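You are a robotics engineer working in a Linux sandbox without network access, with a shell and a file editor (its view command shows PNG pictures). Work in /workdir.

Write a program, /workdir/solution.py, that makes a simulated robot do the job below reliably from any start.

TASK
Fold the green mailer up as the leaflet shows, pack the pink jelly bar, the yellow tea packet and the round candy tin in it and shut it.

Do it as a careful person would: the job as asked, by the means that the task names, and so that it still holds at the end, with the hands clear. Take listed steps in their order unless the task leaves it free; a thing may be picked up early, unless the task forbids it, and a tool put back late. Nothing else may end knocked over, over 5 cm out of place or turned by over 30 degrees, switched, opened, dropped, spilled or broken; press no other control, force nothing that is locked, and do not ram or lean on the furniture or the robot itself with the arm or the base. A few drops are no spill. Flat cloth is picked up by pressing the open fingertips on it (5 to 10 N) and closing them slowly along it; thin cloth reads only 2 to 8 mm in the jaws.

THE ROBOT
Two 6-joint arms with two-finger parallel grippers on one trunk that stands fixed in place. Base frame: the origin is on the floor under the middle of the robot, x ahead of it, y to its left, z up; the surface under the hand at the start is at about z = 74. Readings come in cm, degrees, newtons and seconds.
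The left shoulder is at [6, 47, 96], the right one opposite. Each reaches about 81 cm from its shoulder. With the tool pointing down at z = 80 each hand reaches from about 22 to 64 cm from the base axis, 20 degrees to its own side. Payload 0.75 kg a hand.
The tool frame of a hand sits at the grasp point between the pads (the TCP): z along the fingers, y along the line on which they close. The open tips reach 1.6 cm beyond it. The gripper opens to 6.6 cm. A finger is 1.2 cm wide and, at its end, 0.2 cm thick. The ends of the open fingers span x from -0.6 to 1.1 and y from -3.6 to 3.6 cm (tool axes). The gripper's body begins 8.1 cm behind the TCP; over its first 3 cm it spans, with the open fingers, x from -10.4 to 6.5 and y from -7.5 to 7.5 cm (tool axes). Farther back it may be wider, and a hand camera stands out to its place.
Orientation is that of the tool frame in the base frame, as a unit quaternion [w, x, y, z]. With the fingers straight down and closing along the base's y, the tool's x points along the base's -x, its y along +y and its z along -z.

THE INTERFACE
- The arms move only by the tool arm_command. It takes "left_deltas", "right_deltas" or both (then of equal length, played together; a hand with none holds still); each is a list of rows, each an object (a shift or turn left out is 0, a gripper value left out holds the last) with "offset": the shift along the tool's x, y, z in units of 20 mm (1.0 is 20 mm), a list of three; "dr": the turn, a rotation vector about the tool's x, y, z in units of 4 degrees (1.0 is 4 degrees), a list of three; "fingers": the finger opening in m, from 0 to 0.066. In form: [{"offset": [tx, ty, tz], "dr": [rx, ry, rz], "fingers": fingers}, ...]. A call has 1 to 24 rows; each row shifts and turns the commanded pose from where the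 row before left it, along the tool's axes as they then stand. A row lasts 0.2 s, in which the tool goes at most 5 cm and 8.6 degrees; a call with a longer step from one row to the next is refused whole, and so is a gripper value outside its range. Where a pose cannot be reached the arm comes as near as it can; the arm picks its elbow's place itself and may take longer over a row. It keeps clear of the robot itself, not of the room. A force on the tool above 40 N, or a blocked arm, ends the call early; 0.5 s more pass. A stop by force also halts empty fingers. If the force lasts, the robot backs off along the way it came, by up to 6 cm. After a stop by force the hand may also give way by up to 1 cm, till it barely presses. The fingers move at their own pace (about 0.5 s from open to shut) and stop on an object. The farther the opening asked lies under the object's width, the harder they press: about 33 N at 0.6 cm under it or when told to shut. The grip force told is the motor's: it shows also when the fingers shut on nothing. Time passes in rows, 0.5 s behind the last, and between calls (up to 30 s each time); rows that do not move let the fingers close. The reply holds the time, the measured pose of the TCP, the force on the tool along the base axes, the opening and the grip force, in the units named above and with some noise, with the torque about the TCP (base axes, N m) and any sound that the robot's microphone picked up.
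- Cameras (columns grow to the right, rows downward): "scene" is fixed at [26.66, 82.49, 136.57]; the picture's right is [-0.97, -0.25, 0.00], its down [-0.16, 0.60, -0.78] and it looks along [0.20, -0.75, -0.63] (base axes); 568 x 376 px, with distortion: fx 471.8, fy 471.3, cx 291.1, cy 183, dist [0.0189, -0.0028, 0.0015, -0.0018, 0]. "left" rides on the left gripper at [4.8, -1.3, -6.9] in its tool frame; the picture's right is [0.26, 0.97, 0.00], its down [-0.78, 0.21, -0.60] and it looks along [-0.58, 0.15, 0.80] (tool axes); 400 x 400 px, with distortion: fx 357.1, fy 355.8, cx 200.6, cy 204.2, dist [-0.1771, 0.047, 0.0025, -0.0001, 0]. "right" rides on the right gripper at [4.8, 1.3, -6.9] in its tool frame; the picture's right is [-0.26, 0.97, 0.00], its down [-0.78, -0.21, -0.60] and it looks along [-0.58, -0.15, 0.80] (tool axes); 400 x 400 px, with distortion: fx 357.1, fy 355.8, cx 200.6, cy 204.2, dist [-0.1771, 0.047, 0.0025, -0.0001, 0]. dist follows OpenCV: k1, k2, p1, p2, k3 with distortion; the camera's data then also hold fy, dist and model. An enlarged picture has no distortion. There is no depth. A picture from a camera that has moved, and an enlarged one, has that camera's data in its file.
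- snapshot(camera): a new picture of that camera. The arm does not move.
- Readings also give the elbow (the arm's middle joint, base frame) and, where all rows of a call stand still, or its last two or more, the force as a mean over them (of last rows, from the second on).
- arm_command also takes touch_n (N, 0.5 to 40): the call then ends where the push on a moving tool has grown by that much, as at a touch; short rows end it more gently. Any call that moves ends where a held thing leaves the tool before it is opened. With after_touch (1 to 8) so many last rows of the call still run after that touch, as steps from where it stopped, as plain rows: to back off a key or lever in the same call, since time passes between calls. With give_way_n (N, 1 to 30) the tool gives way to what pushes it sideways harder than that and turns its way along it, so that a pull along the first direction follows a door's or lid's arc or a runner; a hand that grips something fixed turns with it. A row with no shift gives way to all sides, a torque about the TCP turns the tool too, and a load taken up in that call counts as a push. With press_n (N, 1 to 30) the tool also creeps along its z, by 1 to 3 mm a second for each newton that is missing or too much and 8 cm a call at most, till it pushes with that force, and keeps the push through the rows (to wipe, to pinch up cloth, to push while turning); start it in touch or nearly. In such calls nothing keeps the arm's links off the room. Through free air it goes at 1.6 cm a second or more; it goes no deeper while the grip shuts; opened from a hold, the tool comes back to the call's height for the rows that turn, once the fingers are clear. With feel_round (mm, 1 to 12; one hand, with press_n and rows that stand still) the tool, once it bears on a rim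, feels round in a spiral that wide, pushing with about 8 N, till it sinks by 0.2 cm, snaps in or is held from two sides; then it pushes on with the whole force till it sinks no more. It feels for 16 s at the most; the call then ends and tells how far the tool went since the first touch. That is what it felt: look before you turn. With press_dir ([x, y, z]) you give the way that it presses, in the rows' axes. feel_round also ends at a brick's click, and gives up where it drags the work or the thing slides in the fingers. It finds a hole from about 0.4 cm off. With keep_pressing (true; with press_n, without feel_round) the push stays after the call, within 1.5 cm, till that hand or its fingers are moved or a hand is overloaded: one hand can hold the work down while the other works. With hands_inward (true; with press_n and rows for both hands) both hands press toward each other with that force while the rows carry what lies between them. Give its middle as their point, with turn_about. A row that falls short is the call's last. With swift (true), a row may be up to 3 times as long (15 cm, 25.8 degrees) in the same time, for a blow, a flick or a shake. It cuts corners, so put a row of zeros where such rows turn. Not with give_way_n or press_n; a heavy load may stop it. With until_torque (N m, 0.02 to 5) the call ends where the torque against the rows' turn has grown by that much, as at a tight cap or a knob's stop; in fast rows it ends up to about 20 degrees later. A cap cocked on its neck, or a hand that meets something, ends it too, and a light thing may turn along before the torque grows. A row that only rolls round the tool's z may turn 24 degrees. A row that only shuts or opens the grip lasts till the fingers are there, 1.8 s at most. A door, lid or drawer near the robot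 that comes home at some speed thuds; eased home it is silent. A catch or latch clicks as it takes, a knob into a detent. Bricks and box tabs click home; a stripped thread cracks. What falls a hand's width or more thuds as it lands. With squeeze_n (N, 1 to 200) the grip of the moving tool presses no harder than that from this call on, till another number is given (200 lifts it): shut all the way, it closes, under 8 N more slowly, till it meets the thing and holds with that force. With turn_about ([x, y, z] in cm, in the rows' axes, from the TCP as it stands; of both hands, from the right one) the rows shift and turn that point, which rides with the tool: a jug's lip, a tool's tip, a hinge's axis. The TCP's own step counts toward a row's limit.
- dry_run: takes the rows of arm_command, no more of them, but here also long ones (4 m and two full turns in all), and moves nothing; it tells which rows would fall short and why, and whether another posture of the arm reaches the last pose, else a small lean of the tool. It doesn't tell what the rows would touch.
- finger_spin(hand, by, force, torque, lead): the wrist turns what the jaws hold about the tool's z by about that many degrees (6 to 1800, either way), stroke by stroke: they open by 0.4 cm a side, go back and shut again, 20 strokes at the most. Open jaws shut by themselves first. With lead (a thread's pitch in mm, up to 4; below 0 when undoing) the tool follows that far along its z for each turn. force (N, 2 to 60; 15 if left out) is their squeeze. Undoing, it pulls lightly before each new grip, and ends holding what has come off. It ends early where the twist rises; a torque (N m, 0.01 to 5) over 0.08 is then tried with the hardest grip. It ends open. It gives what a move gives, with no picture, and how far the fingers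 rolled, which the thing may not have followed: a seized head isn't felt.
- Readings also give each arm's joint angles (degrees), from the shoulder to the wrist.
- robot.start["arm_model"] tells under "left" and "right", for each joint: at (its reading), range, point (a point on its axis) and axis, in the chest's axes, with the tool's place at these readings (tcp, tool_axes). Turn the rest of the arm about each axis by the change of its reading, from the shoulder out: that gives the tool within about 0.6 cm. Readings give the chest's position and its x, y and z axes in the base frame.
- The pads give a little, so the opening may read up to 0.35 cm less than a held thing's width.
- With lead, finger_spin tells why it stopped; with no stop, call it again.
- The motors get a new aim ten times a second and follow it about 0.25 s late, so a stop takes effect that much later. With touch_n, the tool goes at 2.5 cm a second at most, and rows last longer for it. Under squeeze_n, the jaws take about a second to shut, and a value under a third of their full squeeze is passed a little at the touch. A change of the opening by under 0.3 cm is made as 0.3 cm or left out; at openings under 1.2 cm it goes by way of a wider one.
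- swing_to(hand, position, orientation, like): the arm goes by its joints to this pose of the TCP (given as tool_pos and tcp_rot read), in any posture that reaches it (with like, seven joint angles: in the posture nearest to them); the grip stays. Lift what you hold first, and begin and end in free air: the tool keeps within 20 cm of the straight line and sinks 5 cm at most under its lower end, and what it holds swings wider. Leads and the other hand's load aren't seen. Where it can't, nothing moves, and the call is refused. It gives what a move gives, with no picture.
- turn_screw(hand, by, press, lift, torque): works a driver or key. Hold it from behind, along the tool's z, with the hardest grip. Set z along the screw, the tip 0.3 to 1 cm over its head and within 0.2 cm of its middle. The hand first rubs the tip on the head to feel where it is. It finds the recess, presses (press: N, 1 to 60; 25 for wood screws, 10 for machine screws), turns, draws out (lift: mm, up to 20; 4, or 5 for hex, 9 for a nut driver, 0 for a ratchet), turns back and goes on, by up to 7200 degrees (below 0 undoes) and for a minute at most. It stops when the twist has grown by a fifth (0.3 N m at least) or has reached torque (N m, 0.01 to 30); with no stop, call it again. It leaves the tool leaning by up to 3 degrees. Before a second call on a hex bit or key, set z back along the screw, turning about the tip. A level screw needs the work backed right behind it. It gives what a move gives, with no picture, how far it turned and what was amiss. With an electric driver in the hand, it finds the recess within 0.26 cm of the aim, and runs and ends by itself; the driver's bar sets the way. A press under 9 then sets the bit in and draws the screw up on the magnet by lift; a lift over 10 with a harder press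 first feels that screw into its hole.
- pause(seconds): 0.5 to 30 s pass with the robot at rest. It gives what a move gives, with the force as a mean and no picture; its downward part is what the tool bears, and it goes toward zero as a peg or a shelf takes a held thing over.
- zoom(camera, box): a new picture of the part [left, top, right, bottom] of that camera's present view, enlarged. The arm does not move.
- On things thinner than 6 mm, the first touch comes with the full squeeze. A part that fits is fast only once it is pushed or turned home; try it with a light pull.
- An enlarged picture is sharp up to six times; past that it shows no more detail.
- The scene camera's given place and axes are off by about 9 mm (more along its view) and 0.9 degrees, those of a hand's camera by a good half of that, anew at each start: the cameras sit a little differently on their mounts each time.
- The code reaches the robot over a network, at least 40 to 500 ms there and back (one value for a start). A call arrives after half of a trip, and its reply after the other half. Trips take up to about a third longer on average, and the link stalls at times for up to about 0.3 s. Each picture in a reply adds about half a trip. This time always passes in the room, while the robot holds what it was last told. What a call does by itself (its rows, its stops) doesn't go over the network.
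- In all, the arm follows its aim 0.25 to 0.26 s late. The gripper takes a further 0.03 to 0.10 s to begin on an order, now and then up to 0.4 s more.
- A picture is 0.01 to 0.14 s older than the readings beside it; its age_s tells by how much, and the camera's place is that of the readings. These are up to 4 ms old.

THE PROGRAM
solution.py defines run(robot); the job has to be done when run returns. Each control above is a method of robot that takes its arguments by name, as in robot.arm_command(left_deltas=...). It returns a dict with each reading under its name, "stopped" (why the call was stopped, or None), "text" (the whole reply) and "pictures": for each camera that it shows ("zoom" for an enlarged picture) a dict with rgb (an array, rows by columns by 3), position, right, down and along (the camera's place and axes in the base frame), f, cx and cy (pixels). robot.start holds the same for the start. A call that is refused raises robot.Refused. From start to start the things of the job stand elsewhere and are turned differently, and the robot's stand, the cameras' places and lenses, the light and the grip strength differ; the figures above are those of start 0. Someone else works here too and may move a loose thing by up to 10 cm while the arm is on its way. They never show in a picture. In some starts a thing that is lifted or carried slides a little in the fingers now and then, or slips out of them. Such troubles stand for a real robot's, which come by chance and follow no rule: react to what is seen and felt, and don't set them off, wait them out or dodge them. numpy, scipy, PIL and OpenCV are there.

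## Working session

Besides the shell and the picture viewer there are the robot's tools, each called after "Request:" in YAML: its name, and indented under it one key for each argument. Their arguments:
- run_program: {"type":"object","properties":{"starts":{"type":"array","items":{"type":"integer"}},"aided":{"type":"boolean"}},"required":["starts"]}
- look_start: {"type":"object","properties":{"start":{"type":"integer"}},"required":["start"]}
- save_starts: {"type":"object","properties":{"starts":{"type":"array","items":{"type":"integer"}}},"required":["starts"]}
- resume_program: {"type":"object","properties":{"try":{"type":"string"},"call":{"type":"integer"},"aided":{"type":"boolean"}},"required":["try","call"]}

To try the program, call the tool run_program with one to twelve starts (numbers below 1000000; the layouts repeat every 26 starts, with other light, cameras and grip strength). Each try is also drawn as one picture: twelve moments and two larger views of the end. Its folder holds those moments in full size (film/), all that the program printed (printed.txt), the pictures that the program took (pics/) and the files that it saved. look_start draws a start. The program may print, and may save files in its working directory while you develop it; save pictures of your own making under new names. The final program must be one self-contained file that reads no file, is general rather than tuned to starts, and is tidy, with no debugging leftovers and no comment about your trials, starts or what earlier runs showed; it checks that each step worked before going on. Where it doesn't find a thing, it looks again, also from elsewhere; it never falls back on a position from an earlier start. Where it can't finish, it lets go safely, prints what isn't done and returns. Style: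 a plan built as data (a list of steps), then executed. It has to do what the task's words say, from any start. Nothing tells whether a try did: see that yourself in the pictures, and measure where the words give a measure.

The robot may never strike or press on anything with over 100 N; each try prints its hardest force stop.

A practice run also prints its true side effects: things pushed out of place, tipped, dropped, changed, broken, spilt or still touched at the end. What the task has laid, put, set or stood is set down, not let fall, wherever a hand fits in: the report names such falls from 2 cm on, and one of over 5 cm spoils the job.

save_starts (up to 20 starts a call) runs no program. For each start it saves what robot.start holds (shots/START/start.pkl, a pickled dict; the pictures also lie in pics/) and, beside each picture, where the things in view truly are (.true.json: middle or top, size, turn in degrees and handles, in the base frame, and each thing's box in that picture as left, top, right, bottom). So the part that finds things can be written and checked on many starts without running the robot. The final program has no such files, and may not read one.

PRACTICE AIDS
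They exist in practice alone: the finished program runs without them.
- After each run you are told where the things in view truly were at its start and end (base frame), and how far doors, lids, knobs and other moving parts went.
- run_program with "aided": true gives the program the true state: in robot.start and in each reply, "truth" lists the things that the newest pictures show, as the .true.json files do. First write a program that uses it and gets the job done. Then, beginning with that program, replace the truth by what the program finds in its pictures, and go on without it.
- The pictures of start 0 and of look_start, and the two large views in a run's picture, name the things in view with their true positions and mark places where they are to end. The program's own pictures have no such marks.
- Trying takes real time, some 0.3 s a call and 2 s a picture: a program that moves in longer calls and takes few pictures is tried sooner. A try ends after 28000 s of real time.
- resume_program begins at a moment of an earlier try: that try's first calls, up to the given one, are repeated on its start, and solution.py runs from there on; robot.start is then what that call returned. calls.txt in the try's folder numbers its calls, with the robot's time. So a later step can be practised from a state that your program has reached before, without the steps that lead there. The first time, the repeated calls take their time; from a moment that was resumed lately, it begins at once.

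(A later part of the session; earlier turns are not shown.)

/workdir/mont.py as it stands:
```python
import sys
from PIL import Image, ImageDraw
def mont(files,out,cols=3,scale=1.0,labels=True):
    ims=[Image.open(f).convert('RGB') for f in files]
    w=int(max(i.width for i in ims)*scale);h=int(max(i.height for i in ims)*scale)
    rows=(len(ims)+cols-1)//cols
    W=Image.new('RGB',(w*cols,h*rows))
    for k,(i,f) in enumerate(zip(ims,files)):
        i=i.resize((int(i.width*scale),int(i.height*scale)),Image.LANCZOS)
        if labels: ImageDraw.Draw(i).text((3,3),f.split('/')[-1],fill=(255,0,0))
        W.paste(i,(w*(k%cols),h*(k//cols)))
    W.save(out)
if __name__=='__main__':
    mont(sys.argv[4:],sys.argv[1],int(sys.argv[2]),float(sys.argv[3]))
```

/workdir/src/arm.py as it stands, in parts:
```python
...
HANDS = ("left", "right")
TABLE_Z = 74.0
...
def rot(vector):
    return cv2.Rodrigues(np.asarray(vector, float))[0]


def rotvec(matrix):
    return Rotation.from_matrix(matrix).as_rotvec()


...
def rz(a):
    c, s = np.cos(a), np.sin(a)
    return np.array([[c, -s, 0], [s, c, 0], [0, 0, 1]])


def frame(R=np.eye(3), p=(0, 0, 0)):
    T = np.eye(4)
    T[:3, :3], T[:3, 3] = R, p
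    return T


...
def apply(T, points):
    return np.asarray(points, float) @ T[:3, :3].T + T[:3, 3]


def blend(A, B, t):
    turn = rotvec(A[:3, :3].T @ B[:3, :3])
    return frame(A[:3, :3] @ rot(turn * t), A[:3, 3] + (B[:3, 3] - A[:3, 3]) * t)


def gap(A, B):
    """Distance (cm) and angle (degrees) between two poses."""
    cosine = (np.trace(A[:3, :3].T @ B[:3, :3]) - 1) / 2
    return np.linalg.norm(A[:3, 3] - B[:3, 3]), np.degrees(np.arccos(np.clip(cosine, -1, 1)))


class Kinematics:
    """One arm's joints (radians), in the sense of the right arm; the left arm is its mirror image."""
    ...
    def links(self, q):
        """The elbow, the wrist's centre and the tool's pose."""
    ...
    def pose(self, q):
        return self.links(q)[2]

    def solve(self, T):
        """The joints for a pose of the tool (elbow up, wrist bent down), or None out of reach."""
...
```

```bash
cd /workdir; cat > src/motion.py <<'E'


class Trouble(Exception):
    """A step did not work and cannot be repeated."""


class Arm:
    """Keeps track of one arm's commanded pose and aims past each joint's friction and sag."""

    def __init__(self, hand, start):
        self.hand = hand
        self.kin = Kinematics(hand, start)
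        self.trim = np.zeros((2, 6))
        self.way = np.zeros(6)
        self.read(start)
        self.aim = self.pose.copy()
        self.opening = 6.6

    def read(self, reply):
        w, x, y, z = reply[self.hand + "_tcp_rot"]
        self.pose = frame(Rotation.from_quat([x, y, z, w]).as_matrix(), reply[self.hand + "_tool_pos"])
        self.q = self.kin.joints(reply[self.hand + "_joint angles"])
        solved = self.kin.solve(self.pose)
        if solved is not None and np.abs(solved - self.q).max() < np.radians(0.4):
            self.q = (self.q + 2 * solved) / 3
        self.width = reply[self.hand + "_gripper_width"]
        self.force = np.array(reply[self.hand + "_force"])

    def lead(self, q, way):
        """How far the command must lie ahead of the joints for them to move this way (0: to rest)."""
        reach = np.hypot(*(self.kin.links(q)[1] - self.kin.shoulder)[:2])
        rising = np.radians([0.2, -0.15, 0.12, 0.2, 0.2, 0.2]) + self.trim[0]
        falling = np.radians([-0.18, -0.1 - 0.044 * reach, -0.7, -0.18, -0.33, -0.22]) + self.trim[1]
        return (rising + falling) / 2 + way * (rising - falling) / 2

    def commands(self, path, rest):
        """Commanded poses that make the joints follow a path of joint angles."""
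        aims, last = [], self.q
        for q in path:
            step = q - last
            moving = np.abs(step) > np.radians(0.03)
            self.way = np.where(moving, np.sign(step), self.way)
            last = np.where(moving, q, last)
            aims.append(self.kin.pose(q + self.lead(q, self.way)))
        if rest:
            aims += [aims[-1]] * 2 + [self.kin.pose(path[-1] + self.lead(path[-1], 0.4 * self.way))]
        return aims

    def learn(self, start, goal):
        """After a move through free air: take over part of what the joints have missed."""
        for j in np.flatnonzero(np.abs(self.q - start) > np.radians(0.15)):
            miss = np.clip(goal[j] - self.q[j], -0.006, 0.006)
            self.trim[0 if self.way[j] > 0 else 1, j] += 0.3 * miss
        self.trim = np.clip(self.trim, -0.01, 0.01)

    def row(self, aim, opening):
        shift = self.aim[:3, :3].T @ (aim[:3, 3] - self.aim[:3, 3])
        turn = np.degrees(rotvec(self.aim[:3, :3].T @ aim[:3, :3]))
        self.aim = aim
        return {"offset": (shift / 2).tolist(), "dr": (turn / 4).tolist(), "fingers": float(opening) / 100}


class Arms:
    """Plays paths of tool poses, as the motors read them, on one or both arms."""

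    def __init__(self, robot):
        self.robot = robot
        self.arm = {hand: Arm(hand, robot.start) for hand in HANDS}
        self.text = ""

    def __getitem__(self, hand):
        return self.arm[hand]

    def take(self, reply):
        for arm in self.arm.values():
            arm.read(reply)
        self.text += reply["text"]
        return reply

    def swing(self, hand, pose):
        """Go by the joints; this also sets the commanded pose to a known value."""
        x, y, z, w = Rotation.from_matrix(pose[:3, :3]).as_quat()
        arm = self.arm[hand]
        like = np.insert(np.degrees(arm.kin.solve(pose)) * arm.kin.sense, 2, 0.0)
        self.take(self.robot.swing_to(hand=hand, position=pose[:3, 3].tolist(), orientation=[w, x, y, z],
                                      like=like.tolist()))
        arm.aim = pose.copy()

    def play(self, paths, openings=None, rest=True, free=False, **options):
        """Each path has one pose a row; openings (cm) are one value or one a row."""
        count = max(len(path) for path in paths.values())
        aims, grips, joints, before = {}, {}, {}, {}
        for hand, path in paths.items():
            arm = self.arm[hand]
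            joints[hand] = [arm.kin.solve(pose) for pose in list(path) + [path[-1]] * (count - len(path))]
            if any(q is None for q in joints[hand]):
                raise Trouble(f"the {hand} hand does not reach")
            before[hand] = arm.q
            aims[hand] = arm.commands(joints[hand], rest)
            grip = list(np.atleast_1d((openings or {}).get(hand, arm.opening)))
            grips[hand] = grip + [grip[-1]] * (len(aims[hand]) - len(grip))
            arm.opening = grip[-1]
        rows = {hand: [] for hand in paths}
        for k in range(len(next(iter(aims.values())))):
            starts = {hand: self.arm[hand].aim for hand in paths}
            parts = int(max(max(d / 4.8, a / 8.3) for d, a in (gap(starts[h], aims[h][k]) for h in paths))) + 1
            for part in range(1, parts + 1):
                for hand in paths:
                    rows[hand].append(self.arm[hand].row(blend(starts[hand], aims[hand][k], part / parts), grips[hand][k]))
        total = len(next(iter(rows.values())))
        for chunk in np.array_split(np.arange(total), (total + 23) // 24):
            deltas = {hand + "_deltas": [rows[hand][k] for k in chunk] for hand in paths}
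            reply = self.take(self.robot.arm_command(**deltas, **options))
            if reply["stopped"]:
                raise Trouble(reply["stopped"])
        if free:
            for hand in paths:
                self.arm[hand].learn(before[hand], joints[hand][-1])
        return reply


def line(A, B, step=3.0, turn=7.0):
    """Poses from A (left out) to B, at most step cm and turn degrees apart."""
    distance, angle = gap(A, B)
    count = int(max(distance / step, angle / turn)) + 1
    return [blend(A, B, (k + 1) / count) for k in range(count)]


def tool_axes(roll, lean=(0, 0)):
    """Fingers down with the hand's camera looking along the bearing roll (degrees); lean then moves
    the wrist over by so many degrees toward x and y."""
    return rot(np.radians([-lean[1], lean[0], 0])) @ rz(np.radians(roll)) @ np.diag([-1.0, 1.0, -1.0])
E
cat > src/dev.py <<'E'


import pickle
LOG = []


class Spy:
    """Development only: records every call."""
    def __init__(self, robot):
        self.r = robot
        self.start = robot.start
        self.Refused = robot.Refused
        self.last = robot.start
        self.n = 0

    def __getattr__(self, name):
        def call(**kw):
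            r = getattr(self.r, name)(**kw)
            self.n += 1
            self.last = r
            return r
        return call


def truth_box(truth):
    th = {t['name']: t for t in truth}
    m = th['green mailer']
    a = np.radians(m['yaw'] + 90)
    return frame(rz(a), [m['centre'][0], m['centre'][1], TABLE_Z])


def angles(truth):
    return {t['name'][13:]: t['now'] for t in truth if 'now' in t}
E
cat > src/x_cal.py <<'E'


def run(robot):
    np.set_printoptions(precision=2, suppress=True, linewidth=160)
    A = Arms(robot)
    B = truth_box(robot.start['truth'])
    rng = np.random.default_rng(int(abs(B[0, 3] * 10)))
    park = {'left': frame(tool_axes(0), [30, 35, 98]), 'right': frame(tool_axes(0), [30, -35, 98])}
    for h in HANDS:
        A.swing(h, park[h])
    log = [('start', robot.start['truth'], {k: v for k, v in robot.start.items() if k != 'pictures'})]
    for h, s in (('left', 1), ('right', -1)):
        arm = A[h]
        n = 0
        while n < 16:
            roll = np.degrees(arm.q[0]) * 0 - s * 55 + rng.uniform(-125, 125)
            R = B[:3, :3] @ tool_axes(roll, rng.uniform(-25, 25, 2) + [0, s * 12])
            cam_dir = R @ np.array([-0.58, 0, 0.8])
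            look = apply(B, [rng.uniform(-6, 12), rng.uniform(-10, 10), 0])
            p = look - cam_dir * rng.uniform(19, 28) - R @ np.array([4.8, 0, -6.9])
            T = frame(R, p)
            q = arm.kin.solve(T)
            if q is None or cam_dir[2] > -0.7 or p[2] < 80 or q[4] < 0.3 or q[4] > 2.0 or abs(q[5]) > 2.5 or abs(q[3]) > 1.2 or p[0] > 45 or p[0] < 20:
                continue
            n += 1
            N = int(np.abs(q - arm.q).max() / np.radians(6)) + 2
            path = [arm.kin.pose(arm.q + (q - arm.q) * (k + 1) / N) for k in range(N)]
            for P in path[:-1]:
                P[2, 3] = max(P[2, 3], 80)
            if any(arm.kin.solve(P) is None for P in path):
                continue
            A.play({h: path}, {h: [6.6, 0, 3][n % 3]}, free=True)
            e1 = np.degrees(q - arm.q); d1 = T[:3, 3] - arm.pose[:3, 3]
            A.play({h: [T]}, free=True)
            print(h, d1, e1, '|', T[:3, 3] - arm.pose[:3, 3], np.degrees(q - arm.q))
            r = robot.snapshot(camera=h)
            log.append((h, arm.q.copy(), arm.way.copy(), arm.pose.copy(), arm.width, r['pictures'][h]))
        print(np.degrees(arm.trim))
        up = arm.pose.copy(); up[2, 3] += 5
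        A.play({h: line(arm.pose, up)})
        A.swing(h, park[h])
    r = robot.snapshot(camera='scene')
    log.append(('scene', r['pictures']['scene']))
    pickle.dump(log, open('log.pkl', 'wb'))
E
cat src/arm.py src/motion.py src/dev.py src/x_cal.py > solution.py
```

```text
(no output)
```

Request:
run_program:
  starts: [6,1]
  aided: true

```text
start 6: the program ran to its end; ended at 213 s after 110 calls; force stops 0; side effects: none; picture: runs/006_start6/film.png
truly, at the start (base frame, cm): green mailer middle [32.1, 3.1, 74.1], turned -98.0 degrees; pink jelly bar middle [38.9, -23.8, 75.8], turned -78.0 degrees; green mailer inside top [32.5, 3.0, 74.3], turned -98.0 degrees; yellow tea packet middle [46.3, -22.3, 75.8], turned -78.0 degrees; round candy tin middle [30.6, -25.5, 75.8], turned -78.0 degrees; preserves board middle [38.3, -24.0, 74.4], turned -78.0 degrees; green mailer back wall middle [40.1, 2.0, 74.1], turned to -0.0 degrees (shut 90.0, open 0.0); green mailer left back ear middle [41.3, 12.1, 74.1], turned to 0.0 degrees (shut 90.0, open 0.0); green mailer front wall middle [24.2, 4.2, 74.1], turned to -0.0 degrees (shut 90.0, open 0.0); green mailer left outer wall middle [33.6, 14.2, 74.1], turned to -0.0 degrees (shut 90.0, open 0.0); green mailer right inner wall middle [29.7, -14.4, 74.1], turned to -0.0 degrees (shut 90.0, open 0.0); green mailer right back ear middle [38.5, -8.1, 74.1], turned to 0.0 degrees (shut 90.0, open 0.0); green mailer right outer wall middle [30.6, -8.1, 74.1], turned to -0.0 degrees (shut 90.0, open 0.0); green mailer lid middle [47.9, 0.9, 74.1], turned to -0.0 degrees (shut 90.0, open 0.0); green mailer left wall top middle [34.1, 17.4, 74.1], turned to -0.0 degrees (shut 90.0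, open 0.0); green mailer left front ear middle [25.7, 14.3, 74.1], turned to -0.0 degrees (shut 90.0, open 0.0)
truly, at the end (base frame, cm): green mailer middle [32.1, 3.1, 74.1], turned -98.0 degrees; pink jelly bar middle [38.9, -23.8, 75.8], turned -78.0 degrees; yellow tea packet middle [46.3, -22.3, 75.8], turned -78.0 degrees; round candy tin middle [30.6, -25.5, 75.8], turned -78.0 degrees; preserves board middle [38.3, -24.0, 74.4], turned -78.0 degrees; green mailer left inner wall middle [34.5, 20.5, 74.1], turned to -0.0 degrees (shut 90.0, open 0.0); green mailer left wall top middle [34.1, 17.4, 74.1], turned to -0.0 degrees (shut 90.0, open 0.0); green mailer right inner wall middle [29.7, -14.4, 74.1], turned to -0.0 degrees (shut 90.0, open 0.0); green mailer left outer wall middle [33.6, 14.2, 74.1], turned to -0.0 degrees (shut 90.0, open 0.0); green mailer left front ear middle [25.7, 14.3, 74.1], turned to -0.0 degrees (shut 90.0, open 0.0); green mailer right wall top middle [30.1, -11.3, 74.1], turned to -0.0 degrees (shut 90.0, open 0.0); green mailer left back ear middle [41.3, 12.1, 74.1], turned to 0.0 degrees (shut 90.0, open 0.0); green mailer right outer wall middle [30.6, -8.1, 74.1], turned to -0.0 degrees (shut 90.0, open 0.0); green mailer right back ear middle [38.5, -8.1, 74.1], turned to 0.0 degrees (shut 90.0, open 0.0); green mailer right front ear middle [22.9, -6.0, 74.1], turned to -0.0 degrees (shut 90.0, open 0.0); green mailer right lid wing middle [46.6, -8.3, 74.1], turned to 0.0 degrees (shut 90.0, open 0.0)
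truly, parts that move: green mailer back wall turns from 90 (shut) to 0 (open) degrees: -0 at the start, -0 to -0 on the way, -0 at the end; green mailer left back ear turns from 90 (shut) to 0 (open) degrees: 0 at the start, 0 to 0 on the way, 0 at the end; green mailer front wall turns from 90 (shut) to 0 (open) degrees: -0 at the start, -0 to -0 on the way, -0 at the end; green mailer left outer wall turns from 90 (shut) to 0 (open) degrees: -0 at the start, -0 to -0 on the way, -0 at the end; green mailer right inner wall turns from 90 (shut) to 0 (open) degrees: -0 at the start, -0 to -0 on the way, -0 at the end; green mailer right back ear turns from 90 (shut) to 0 (open) degrees: 0 at the start, 0 to 0 on the way, 0 at the end; green mailer right outer wall turns from 90 (shut) to 0 (open) degrees: -0 at the start, -0 to -0 on the way, -0 at the end; green mailer lid turns from 90 (shut) to 0 (open) degrees: -0 at the start, -0 to -0 on the way, -0 at the end
12  0.01 -0.1 ]
left [-0.14 -0.03  0.03] [-0.09 -0.1   0.06 -0.3   0.12  0.32] | [ 0.11 -0.09 -0.  ] [ 0.06  0.14 -0.24 -0.03 -0.09  0.01]
left [-0.14  0.01  0.06] [-0.05 -0.44  0.77 -0.12 -0.43 -0.07] | [-0.03 -0.06  0.23] [-0.02 -0.18 -0.02 -0.12  0.03 -0.13]
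left [-0.07 -0.    0.01] [-0.28  0.    0.    0.76  0.11 -0.56] | [ 0.1   0.04 -0.02] [-0.05  0.04 -0.04  0.59  0.06 -0.58]
[[-0.13 -0.2  -0.24 -0.12 -0.14 -0.06]
 [-0.13 -0.4   0.04  0.14  0.33  0.01]]
right [0.13 0.   0.08] [-0.12  0.03 -0.19 -0.03  0.09 -0.04] | [0.06 0.05 0.05] [ 0.05 -0.06  0.1  -0.24 -0.39  0.23]
right [0.07 0.02 0.18] [-0.07 -0.11 -0.11  0.02  0.11 -0.12] | [-0.09  0.03  0.04] [ 0.11  0.14 -0.38 -0.    0.3   0.13]
right [-0.01  0.13  0.49] [ 0.1  -0.55 -0.25  0.55  0.38 -0.31] | [ 0.05 -0.03  0.28] [-0.07 -0.43  0.25 -0.29 -0.35  0.36]
right [-0.01 -0.02 -0.12] [-0.06  0.06  0.21  0.17 -0.22 -0.02] | [0.03 0.04 0.03] [-0.04 -0.01 -0.    0.18 -0.08 -0.25]
right [-0.03  0.06  0.  ] [ 0.09  0.48 -1.01 -0.13  0.5   0.29] | [-0.02  0.12  0.12] [ 0.07  0.29 -0.83 -0.    0.31  0.04]
right [0.13 0.08 0.78] [-0.05 -0.42 -0.81  0.    0.55 -0.15] | [-0.02 -0.01 -0.01] [ 0.01 -0.13  0.27  0.01 -0.2  -0.04]
right [-0.   -0.06  0.09] [-0.14 -0.23  0.24  0.25 -0.07 -0.29] | [-0.   -0.06  0.13] [-0.13 -0.17  0.11  0.17  0.12  0.01]
right [0.15 0.05 0.07] [-0.08  0.07 -0.27  0.05 -0.07  0.12] | [-0.07 -0.06  0.18] [ 0.01 -0.31  0.18 -0.03  0.07  0.01]
right [ 0.05 -0.06  0.01] [-0.08 -0.14  0.24  0.06 -0.19  0.19] | [ 0.14 -0.07  0.15] [-0.08 -0.05 -0.19 -0.17  0.18 -0.03]
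right [0.01 0.04 0.22] [-0.01 -0.2  -0.15 -0.03  0.3   0.14] | [-0.08  0.08  0.03] [ 0.03 -0.1   0.21  0.5  -0.22 -0.18]
right [-0.1  -0.14  0.08] [ 0.04 -0.34  0.33 -0.17 -0.02  0.28] | [0.05 0.02 0.13] [-0.05 -0.2   0.12  0.4  -0.08 -0.5 ]
right [-0.1  -0.12 -0.15] [-0.1   0.14  0.16  0.04  0.21 -0.16] | [ 0.    0.03 -0.02] [-0.06  0.08  0.09  0.49 -0.01 -0.6 ]
right [ 0.12 -0.08  0.09] [-0.07 -0.44  0.63 -0.36 -0.65  0.19] | [ 0.09 -0.04  0.12] [-0.07 -0.1  -0.04 -0.12  0.08 -0.06]
right [-0.    0.02 -0.06] [ 0.01  0.07 -0.01  0.   -0.08 -0.14] | [0.05 0.14 0.24] [-0.   -0.3   0.17  0.02 -0.55 -0.11]
right [ 0.06  0.   -0.1 ] [-0.03  0.05  0.09 -0.08 -0.3  -0.12] | [-0.09  0.04 -0.  ] [ 0.05  0.06 -0.08  0.17  0.13  0.07]
right [ 0.02 -0.02 -0.11] [-0.07  0.26 -0.2   0.12  0.21 -0.21] | [ 0.06  0.02 -0.17] [-0.04  0.19  0.05  0.03 -0.41  0.38]
[[-0.13 -0.08 -0.1  -0.05 -0.23 -0.17]
 [-0.04 -0.34  0.13  0.24  0.23  0.05]]

start 1: the program ran to its end; ended at 214 s after 110 calls; force stops 0; side effects: none; picture: runs/006_start1/film.png
truly, at the start (base frame, cm): green mailer middle [32.7, 6.1, 74.1], turned -99.0 degrees; pink jelly bar middle [41.6, -24.5, 75.8], turned -90.0 degrees; green mailer inside top [33.1, 6.1, 74.3], turned -99.0 degrees; yellow tea packet middle [49.2, -24.5, 75.8], turned -90.0 degrees; round candy tin middle [33.2, -24.5, 75.8], turned -90.0 degrees; preserves board middle [41.0, -24.5, 74.4], turned -90.0 degrees; green mailer front wall middle [24.8, 7.5, 74.1], turned to -0.0 degrees (shut 90.0, open 0.0); green mailer right front ear middle [23.2, -2.7, 74.1], turned to -0.0 degrees (shut 90.0, open 0.0); green mailer right outer wall middle [30.8, -5.0, 74.1], turned to -0.0 degrees (shut 90.0, open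 0.0); green mailer back wall middle [40.6, 4.8, 74.1], turned to -0.0 degrees (shut 90.0, open 0.0); green mailer right wall top middle [30.3, -8.1, 74.1], turned to -0.0 degrees (shut 90.0, open 0.0); green mailer right back ear middle [38.8, -5.2, 74.1], turned to 0.0 degrees (shut 90.0, open 0.0); green mailer left front ear middle [26.6, 17.5, 74.1], turned to -0.0 degrees (shut 90.0, open 0.0); green mailer left outer wall middle [34.5, 17.2, 74.1], turned to -0.0 degrees (shut 90.0, open 0.0); green mailer right inner wall middle [29.8, -11.2, 74.1], turned to -0.0 degrees (shut 90.0, open 0.0); green mailer left back ear middle [42.2, 15.0, 74.1], turned to 0.0 degrees (shut 90.0, open 0.0)
truly, at the end (base frame, cm): green mailer middle [32.7, 6.1, 74.1], turned -99.0 degrees; pink jelly bar middle [41.6, -24.5, 75.8], turned -90.0 degrees; green mailer inside top [33.1, 6.1, 74.3], turned -99.0 degrees; yellow tea packet middle [49.2, -24.5, 75.8], turned -90.0 degrees; round candy tin middle [33.2, -24.5, 75.8], turned -90.0 degrees; green mailer left inner wall middle [35.6, 23.5, 74.1], turned to -0.0 degrees (shut 90.0, open 0.0); preserves board middle [41.0, -24.5, 74.4], turned -90.0 degrees; green mailer left wall top middle [35.1, 20.4, 74.1], turned to -0.0 degrees (shut 90.0, open 0.0); green mailer left front ear middle [26.6, 17.5, 74.1], turned to -0.0 degrees (shut 90.0, open 0.0); green mailer left outer wall middle [34.5, 17.2, 74.1], turned to -0.0 degrees (shut 90.0, open 0.0); green mailer right inner wall middle [29.8, -11.2, 74.1], turned to -0.0 degrees (shut 90.0, open 0.0); green mailer right wall top middle [30.3, -8.1, 74.1], turned to -0.0 degrees (shut 90.0, open 0.0); green mailer front wall middle [24.8, 7.5, 74.1], turned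 to -0.0 degrees (shut 90.0, open 0.0); green mailer right outer wall middle [30.8, -5.0, 74.1], turned to -0.0 degrees (shut 90.0, open 0.0); green mailer left lid wing middle [50.0, 12.7, 74.1], turned to 0.0 degrees (shut 90.0, open 0.0); green mailer right back ear middle [38.8, -5.2, 74.1], turned to 0.0 degrees (shut 90.0, open 0.0)
truly, parts that move: green mailer front wall turns from 90 (shut) to 0 (open) degrees: -0 at the start, -0 to -0 on the way, -0 at the end; green mailer right front ear turns from 90 (shut) to 0 (open) degrees: -0 at the start, -0 to -0 on the way, -0 at the end; green mailer right outer wall turns from 90 (shut) to 0 (open) degrees: -0 at the start, -0 to -0 on the way, -0 at the end; green mailer back wall turns from 90 (shut) to 0 (open) degrees: -0 at the start, -0 to -0 on the way, -0 at the end; green mailer right wall top turns from 90 (shut) to 0 (open) degrees: -0 at the start, -0 to -0 on the way, -0 at the end; green mailer right back ear turns from 90 (shut) to 0 (open) degrees: 0 at the start, 0 to 0 on the way, 0 at the end; green mailer left front ear turns from 90 (shut) to 0 (open) degrees: -0 at the start, -0 to -0 on the way, -0 at the end; green mailer left outer wall turns from 90 (shut) to 0 (open) degrees: -0 at the start, -0 to -0 on the way, -0 at the end
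-0.1  -0.27  0.47]
left [-0.03  0.2  -0.11] [ 0.11 -0.06  0.3   0.19 -0.07 -0.16] | [-0.18  0.03 -0.09] [-0.09 -0.04  0.27 -0.02  0.02  0.08]
left [ 0.03 -0.09  0.09] [-0.08 -0.15  0.12  0.07 -0.46  0.01] | [-0.06  0.05  0.08] [ 0.01 -0.14  0.05 -0.06  0.19  0.07]
left [0.08 0.08 0.21] [ 0.09 -0.31  0.21  0.04  0.05 -0.13] | [ 0.06 -0.01  0.15] [ 0.05 -0.29  0.28  0.04 -0.26 -0.05]
[[ 0.04 -0.25 -0.07 -0.19 -0.24 -0.  ]
 [ 0.08 -0.22  0.29  0.07  0.07  0.25]]
right [ 0.01  0.15 -0.25] [ 0.06  0.44 -0.23  0.1  -0.2   0.  ] | [ 0.   -0.    0.04] [ 0.03 -0.11  0.13  0.03 -0.17 -0.  ]
right [-0.15  0.13  0.17] [ 0.14 -0.21  0.15  0.57  0.01 -0.46] | [-0.1  -0.02  0.09] [ 0.08 -0.2   0.17 -0.04  0.06  0.16]
right [-0.05  0.05  0.01] [ 0.08  0.07 -0.14 -0.    0.07  0.08] | [ 0.02 -0.04  0.02] [-0.06 -0.2   0.3   0.11 -0.29 -0.06]
right [ 0.   -0.13  0.19] [-0.07 -0.44  0.4  -0.04 -0.09  0.09] | [-0.08 -0.06  0.27] [-0.07 -0.4   0.23  0.27  0.15 -0.27]
right [ 0.11 -0.13  0.06] [-0.16 -0.28  0.41  0.09 -0.12 -0.21] | [0.13 0.07 0.58] [-0.06 -0.19 -0.68  0.    0.4   0.22]
right [-0.02  0.04  0.32] [ 0.01 -0.41  0.01  0.11  0.08 -0.09] | [0.1  0.03 0.26] [-0.03 -0.24 -0.14 -0.11  0.17  0.37]
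right [-0.04  0.   -0.13] [-0.02  0.08  0.22  0.39 -0.29 -0.4 ] | [-0.02 -0.03 -0.02] [ 0.    0.01 -0.03 -0.13  0.12  0.18]
right [0.17 0.07 0.46] [-0.16 -0.42 -0.38  0.24  0.36 -0.13] | [0.1  0.11 0.33] [ 0.09 -0.16 -0.34 -0.38  0.39  0.34]
right [0.16 0.01 0.04] [-0.09 -0.1   0.19 -0.03 -0.49 -0.07] | [ 0.02 -0.06  0.05] [-0.06 -0.08  0.    0.07  0.19 -0.25]
right [0.05 0.01 0.06] [ 0.01 -0.09  0.11 -0.21 -0.16  0.16] | [0.01 0.04 0.02] [ 0.01 -0.04  0.   -0.01 -0.12 -0.04]
right [ 0.01 -0.02 -0.05] [-0.   -0.2   0.4  -0.1  -0.43  0.16] | [-0.11  0.03  0.01] [ 0.1  -0.04  0.06  0.02  0.04 -0.08]
right [0.13 0.04 0.11] [-0.06 -0.12  0.04 -0.14 -0.28  0.38] | [0.02 0.13 0.3 ] [ 0.09 -0.11 -0.36 -0.08  0.2  -0.01]
right [ 0.04 -0.02  0.13] [-0.04 -0.21  0.16  0.   -0.08 -0.11] | [ 0.09 -0.07  0.15] [-0.04 -0.18  0.1  -0.26  0.08  0.22]
right [-0.05 -0.1  -0.1 ] [-0.06  0.02  0.21  0.18  0.01 -0.32] | [-0.06 -0.1  -0.13] [ 0.05  0.07  0.13 -0.19  0.01  0.08]
right [ 0.09 -0.09  0.17] [-0.13 -0.39  0.44 -0.01 -0.3  -0.07] | [ 0.06 -0.12  0.24] [-0.11 -0.39  0.26 -0.04  0.04 -0.  ]
right [-0.08 -0.08  0.25] [ 0.01 -0.37  0.16  0.05  0.18  0.13] | [-0.04 -0.01 -0.06] [-0.01  0.2  -0.17  0.07  0.2   0.  ]
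[[-0.11 -0.49  0.03 -0.04 -0.38 -0.19]
 [ 0.03 -0.4   0.57  0.07  0.19  0.24]]
```

```bash
cd /workdir; ls runs; cat runs/*_start6/printed.txt | cut -c1-170 | head -40
```

```text
003_start0
004_start0
005_start0
006_start1
006_start6
left [0.01 0.08 0.18] [ 0.07 -0.21  0.02  0.02  0.21  0.01] | [-0.01  0.02  0.12] [-0.02 -0.26  0.19  0.03 -0.14  0.17]
left [-0.01 -0.07  0.4 ] [-0.05 -0.48  0.08 -0.16 -0.06  0.26] | [ 0.04 -0.06  0.38] [ 0.01 -0.46  0.07 -0.11 -0.09  0.05]
left [ 0.08 -0.11  0.06] [ 0.05  0.12 -0.3  -0.14  0.05 -0.02] | [-0.05 -0.06  0.1 ] [-0.12 -0.09 -0.09  0.19  0.01  0.02]
left [-0.08 -0.04  0.1 ] [-0.08 -0.18  0.04 -0.1   0.06 -0.11] | [ 0.07 -0.02  0.09] [-0.07 -0.19  0.03  0.25 -0.2  -0.27]
left [-0.08  0.    0.04] [-0.02 -0.11  0.18 -0.14 -0.03  0.18] | [-0.02 -0.09  0.07] [-0.15 -0.03 -0.15  0.11  0.03 -0.07]
left [ 0.04  0.09 -0.1 ] [ 0.16 -0.24  0.6  -0.2  -0.38 -0.06] | [ 0.1  -0.07  0.26] [-0.02  0.1  -0.72  0.14  0.34  0.02]
left [ 0.05 -0.17  0.65] [-0.08 -0.63 -0.17  0.04  0.24 -0.17] | [-0.05 -0.07  0.23] [-0.08 -0.26 -0.   -0.01  0.15 -0.13]
left [-0.07  0.    0.18] [ 0.07 -0.32  0.16 -0.41  0.09  0.38] | [0.03 0.01 0.07] [ 0.05 -0.06 -0.07 -0.02  0.14 -0.25]
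left [-0.09 -0.12  0.01] [-0.11  0.15 -0.23 -0.08  0.17 -0.04] | [-0.1  -0.05  0.09] [-0.12 -0.16  0.11  0.02 -0.05  0.09]
left [-0.12 -0.06 -0.05] [-0.22  0.06  0.03  0.15 -0.03 -0.45] | [-0.07 -0.06  0.  ] [-0.1   0.    0.02 -0.07 -0.02  0.02]
left [ 0.22 -0.01  0.1 ] [ 0.14  0.27 -0.64  0.02  0.34 -0.19] | [ 0.06 -0.1   0.06] [-0.03  0.04 -0.17 -0.11 -0.06  0.21]
left [-0.01 -0.15 -0.01] [-0.16  0.36 -0.57  0.08  0.4  -0.02] | [-0.03 -0.01  0.01] [-0.05 -0.07  0.08  0.02 -0.1  -0.08]
left [0.   0.04 0.11] [ 0.02 -0.19  0.15 -0.05 -0.02  0.37] | [0.02 0.   0.1 ] [-0.01 -0.13  0.02  0.12  0.01 -0.1 ]
left [-0.14 -0.03  0.03] [-0.09 -0.1   0.06 -0.3   0.12  0.32] | [ 0.11 -0.09 -0.  ] [ 0.06  0.14 -0.24 -0.03 -0.09  0.01]
left [-0.14  0.01  0.06] [-0.05 -0.44  0.77 -0.12 -0.43 -0.07] | [-0.03 -0.06  0.23] [-0.02 -0.18 -0.02 -0.12  0.03 -0.13]
left [-0.07 -0.    0.01] [-0.28  0.    0.    0.76  0.11 -0.56] | [ 0.1   0.04 -0.02] [-0.05  0.04 -0.04  0.59  0.06 -0.58]
[[-0.13 -0.2  -0.24 -0.12 -0.14 -0.06]
 [-0.13 -0.4   0.04  0.14  0.33  0.01]]
right [0.13 0.   0.08] [-0.12  0.03 -0.19 -0.03  0.09 -0.04] | [0.06 0.05 0.05] [ 0.05 -0.06  0.1  -0.24 -0.39  0.23]
right [0.07 0.02 0.18] [-0.07 -0.11 -0.11  0.02  0.11 -0.12] | [-0.09  0.03  0.04] [ 0.11  0.14 -0.38 -0.    0.3   0.13]
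right [-0.01  0.13  0.49] [ 0.1  -0.55 -0.25  0.55  0.38 -0.31] | [ 0.05 -0.03  0.28] [-0.07 -0.43  0.25 -0.29 -0.35  0.36]
right [-0.01 -0.02 -0.12] [-0.06  0.06  0.21  0.17 -0.22 -0.02] | [0.03 0.04 0.03] [-0.04 -0.01 -0.    0.18 -0.08 -0.25]
right [-0.03  0.06  0.  ] [ 0.09  0.48 -1.01 -0.13  0.5   0.29] | [-0.02  0.12  0.12] [ 0.07  0.29 -0.83 -0.    0.31  0.04]
right [0.13 0.08 0.78] [-0.05 -0.42 -0.81  0.    0.55 -0.15] | [-0.02 -0.01 -0.01] [ 0.01 -0.13  0.27  0.01 -0.2  -0.04]
right [-0.   -0.06  0.09] [-0.14 -0.23  0.24  0.25 -0.07 -0.29] | [-0.   -0.06  0.13] [-0.13 -0.17  0.11  0.17  0.12  0.01]
right [0.15 0.05 0.07] [-0.08  0.07 -0.27  0.05 -0.07  0.12] | [-0.07 -0.06  0.18] [ 0.01 -0.31  0.18 -0.03  0.07  0.01]
right [ 0.05 -0.06  0.01] [-0.08 -0.14  0.24  0.06 -0.19  0.19] | [ 0.14 -0.07  0.15] [-0.08 -0.05 -0.19 -0.17  0.18 -0.03]
right [0.01 0.04 0.22] [-0.01 -0.2  -0.15 -0.03  0.3   0.14] | [-0.08  0.08  0.03] [ 0.03 -0.1   0.21  0.5  -0.22 -0.18]
right [-0.1  -0.14  0.08] [ 0.04 -0.34  0.33 -0.17 -0.02  0.28] | [0.05 0.02 0.13] [-0.05 -0.2   0.12  0.4  -0.08 -0.5 ]
right [-0.1  -0.12 -0.15] [-0.1   0.14  0.16  0.04  0.21 -0.16] | [ 0.    0.03 -0.02] [-0.06  0.08  0.09  0.49 -0.01 -0.6 ]
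right [ 0.12 -0.08  0.09] [-0.07 -0.44  0.63 -0.36 -0.65  0.19] | [ 0.09 -0.04  0.12] [-0.07 -0.1  -0.04 -0.12  0.08 -0.06]
right [-0.    0.02 -0.06] [ 0.01  0.07 -0.01  0.   -0.08 -0.14] | [0.05 0.14 0.24] [-0.   -0.3   0.17  0.02 -0.55 -0.11]
right [ 0.06  0.   -0.1 ] [-0.03  0.05  0.09 -0.08 -0.3  -0.12] | [-0.09  0.04 -0.  ] [ 0.05  0.06 -0.08  0.17  0.13  0.07]
right [ 0.02 -0.02 -0.11] [-0.07  0.26 -0.2   0.12  0.21 -0.21] | [ 0.06  0.02 -0.17] [-0.04  0.19  0.05  0.03 -0.41  0.38]
[[-0.13 -0.08 -0.1  -0.05 -0.23 -0.17]
 [-0.04 -0.34  0.13  0.24  0.23  0.05]]
```

```bash
cd /workdir
python3 mont.py v/a.png 4 1 $(ls runs/006_start6/pics/*_left.png | sed -n '2,7p') $(ls runs/006_start6/pics/*_right.png | sed -n '2,7p')
```

```text
(no output)
```

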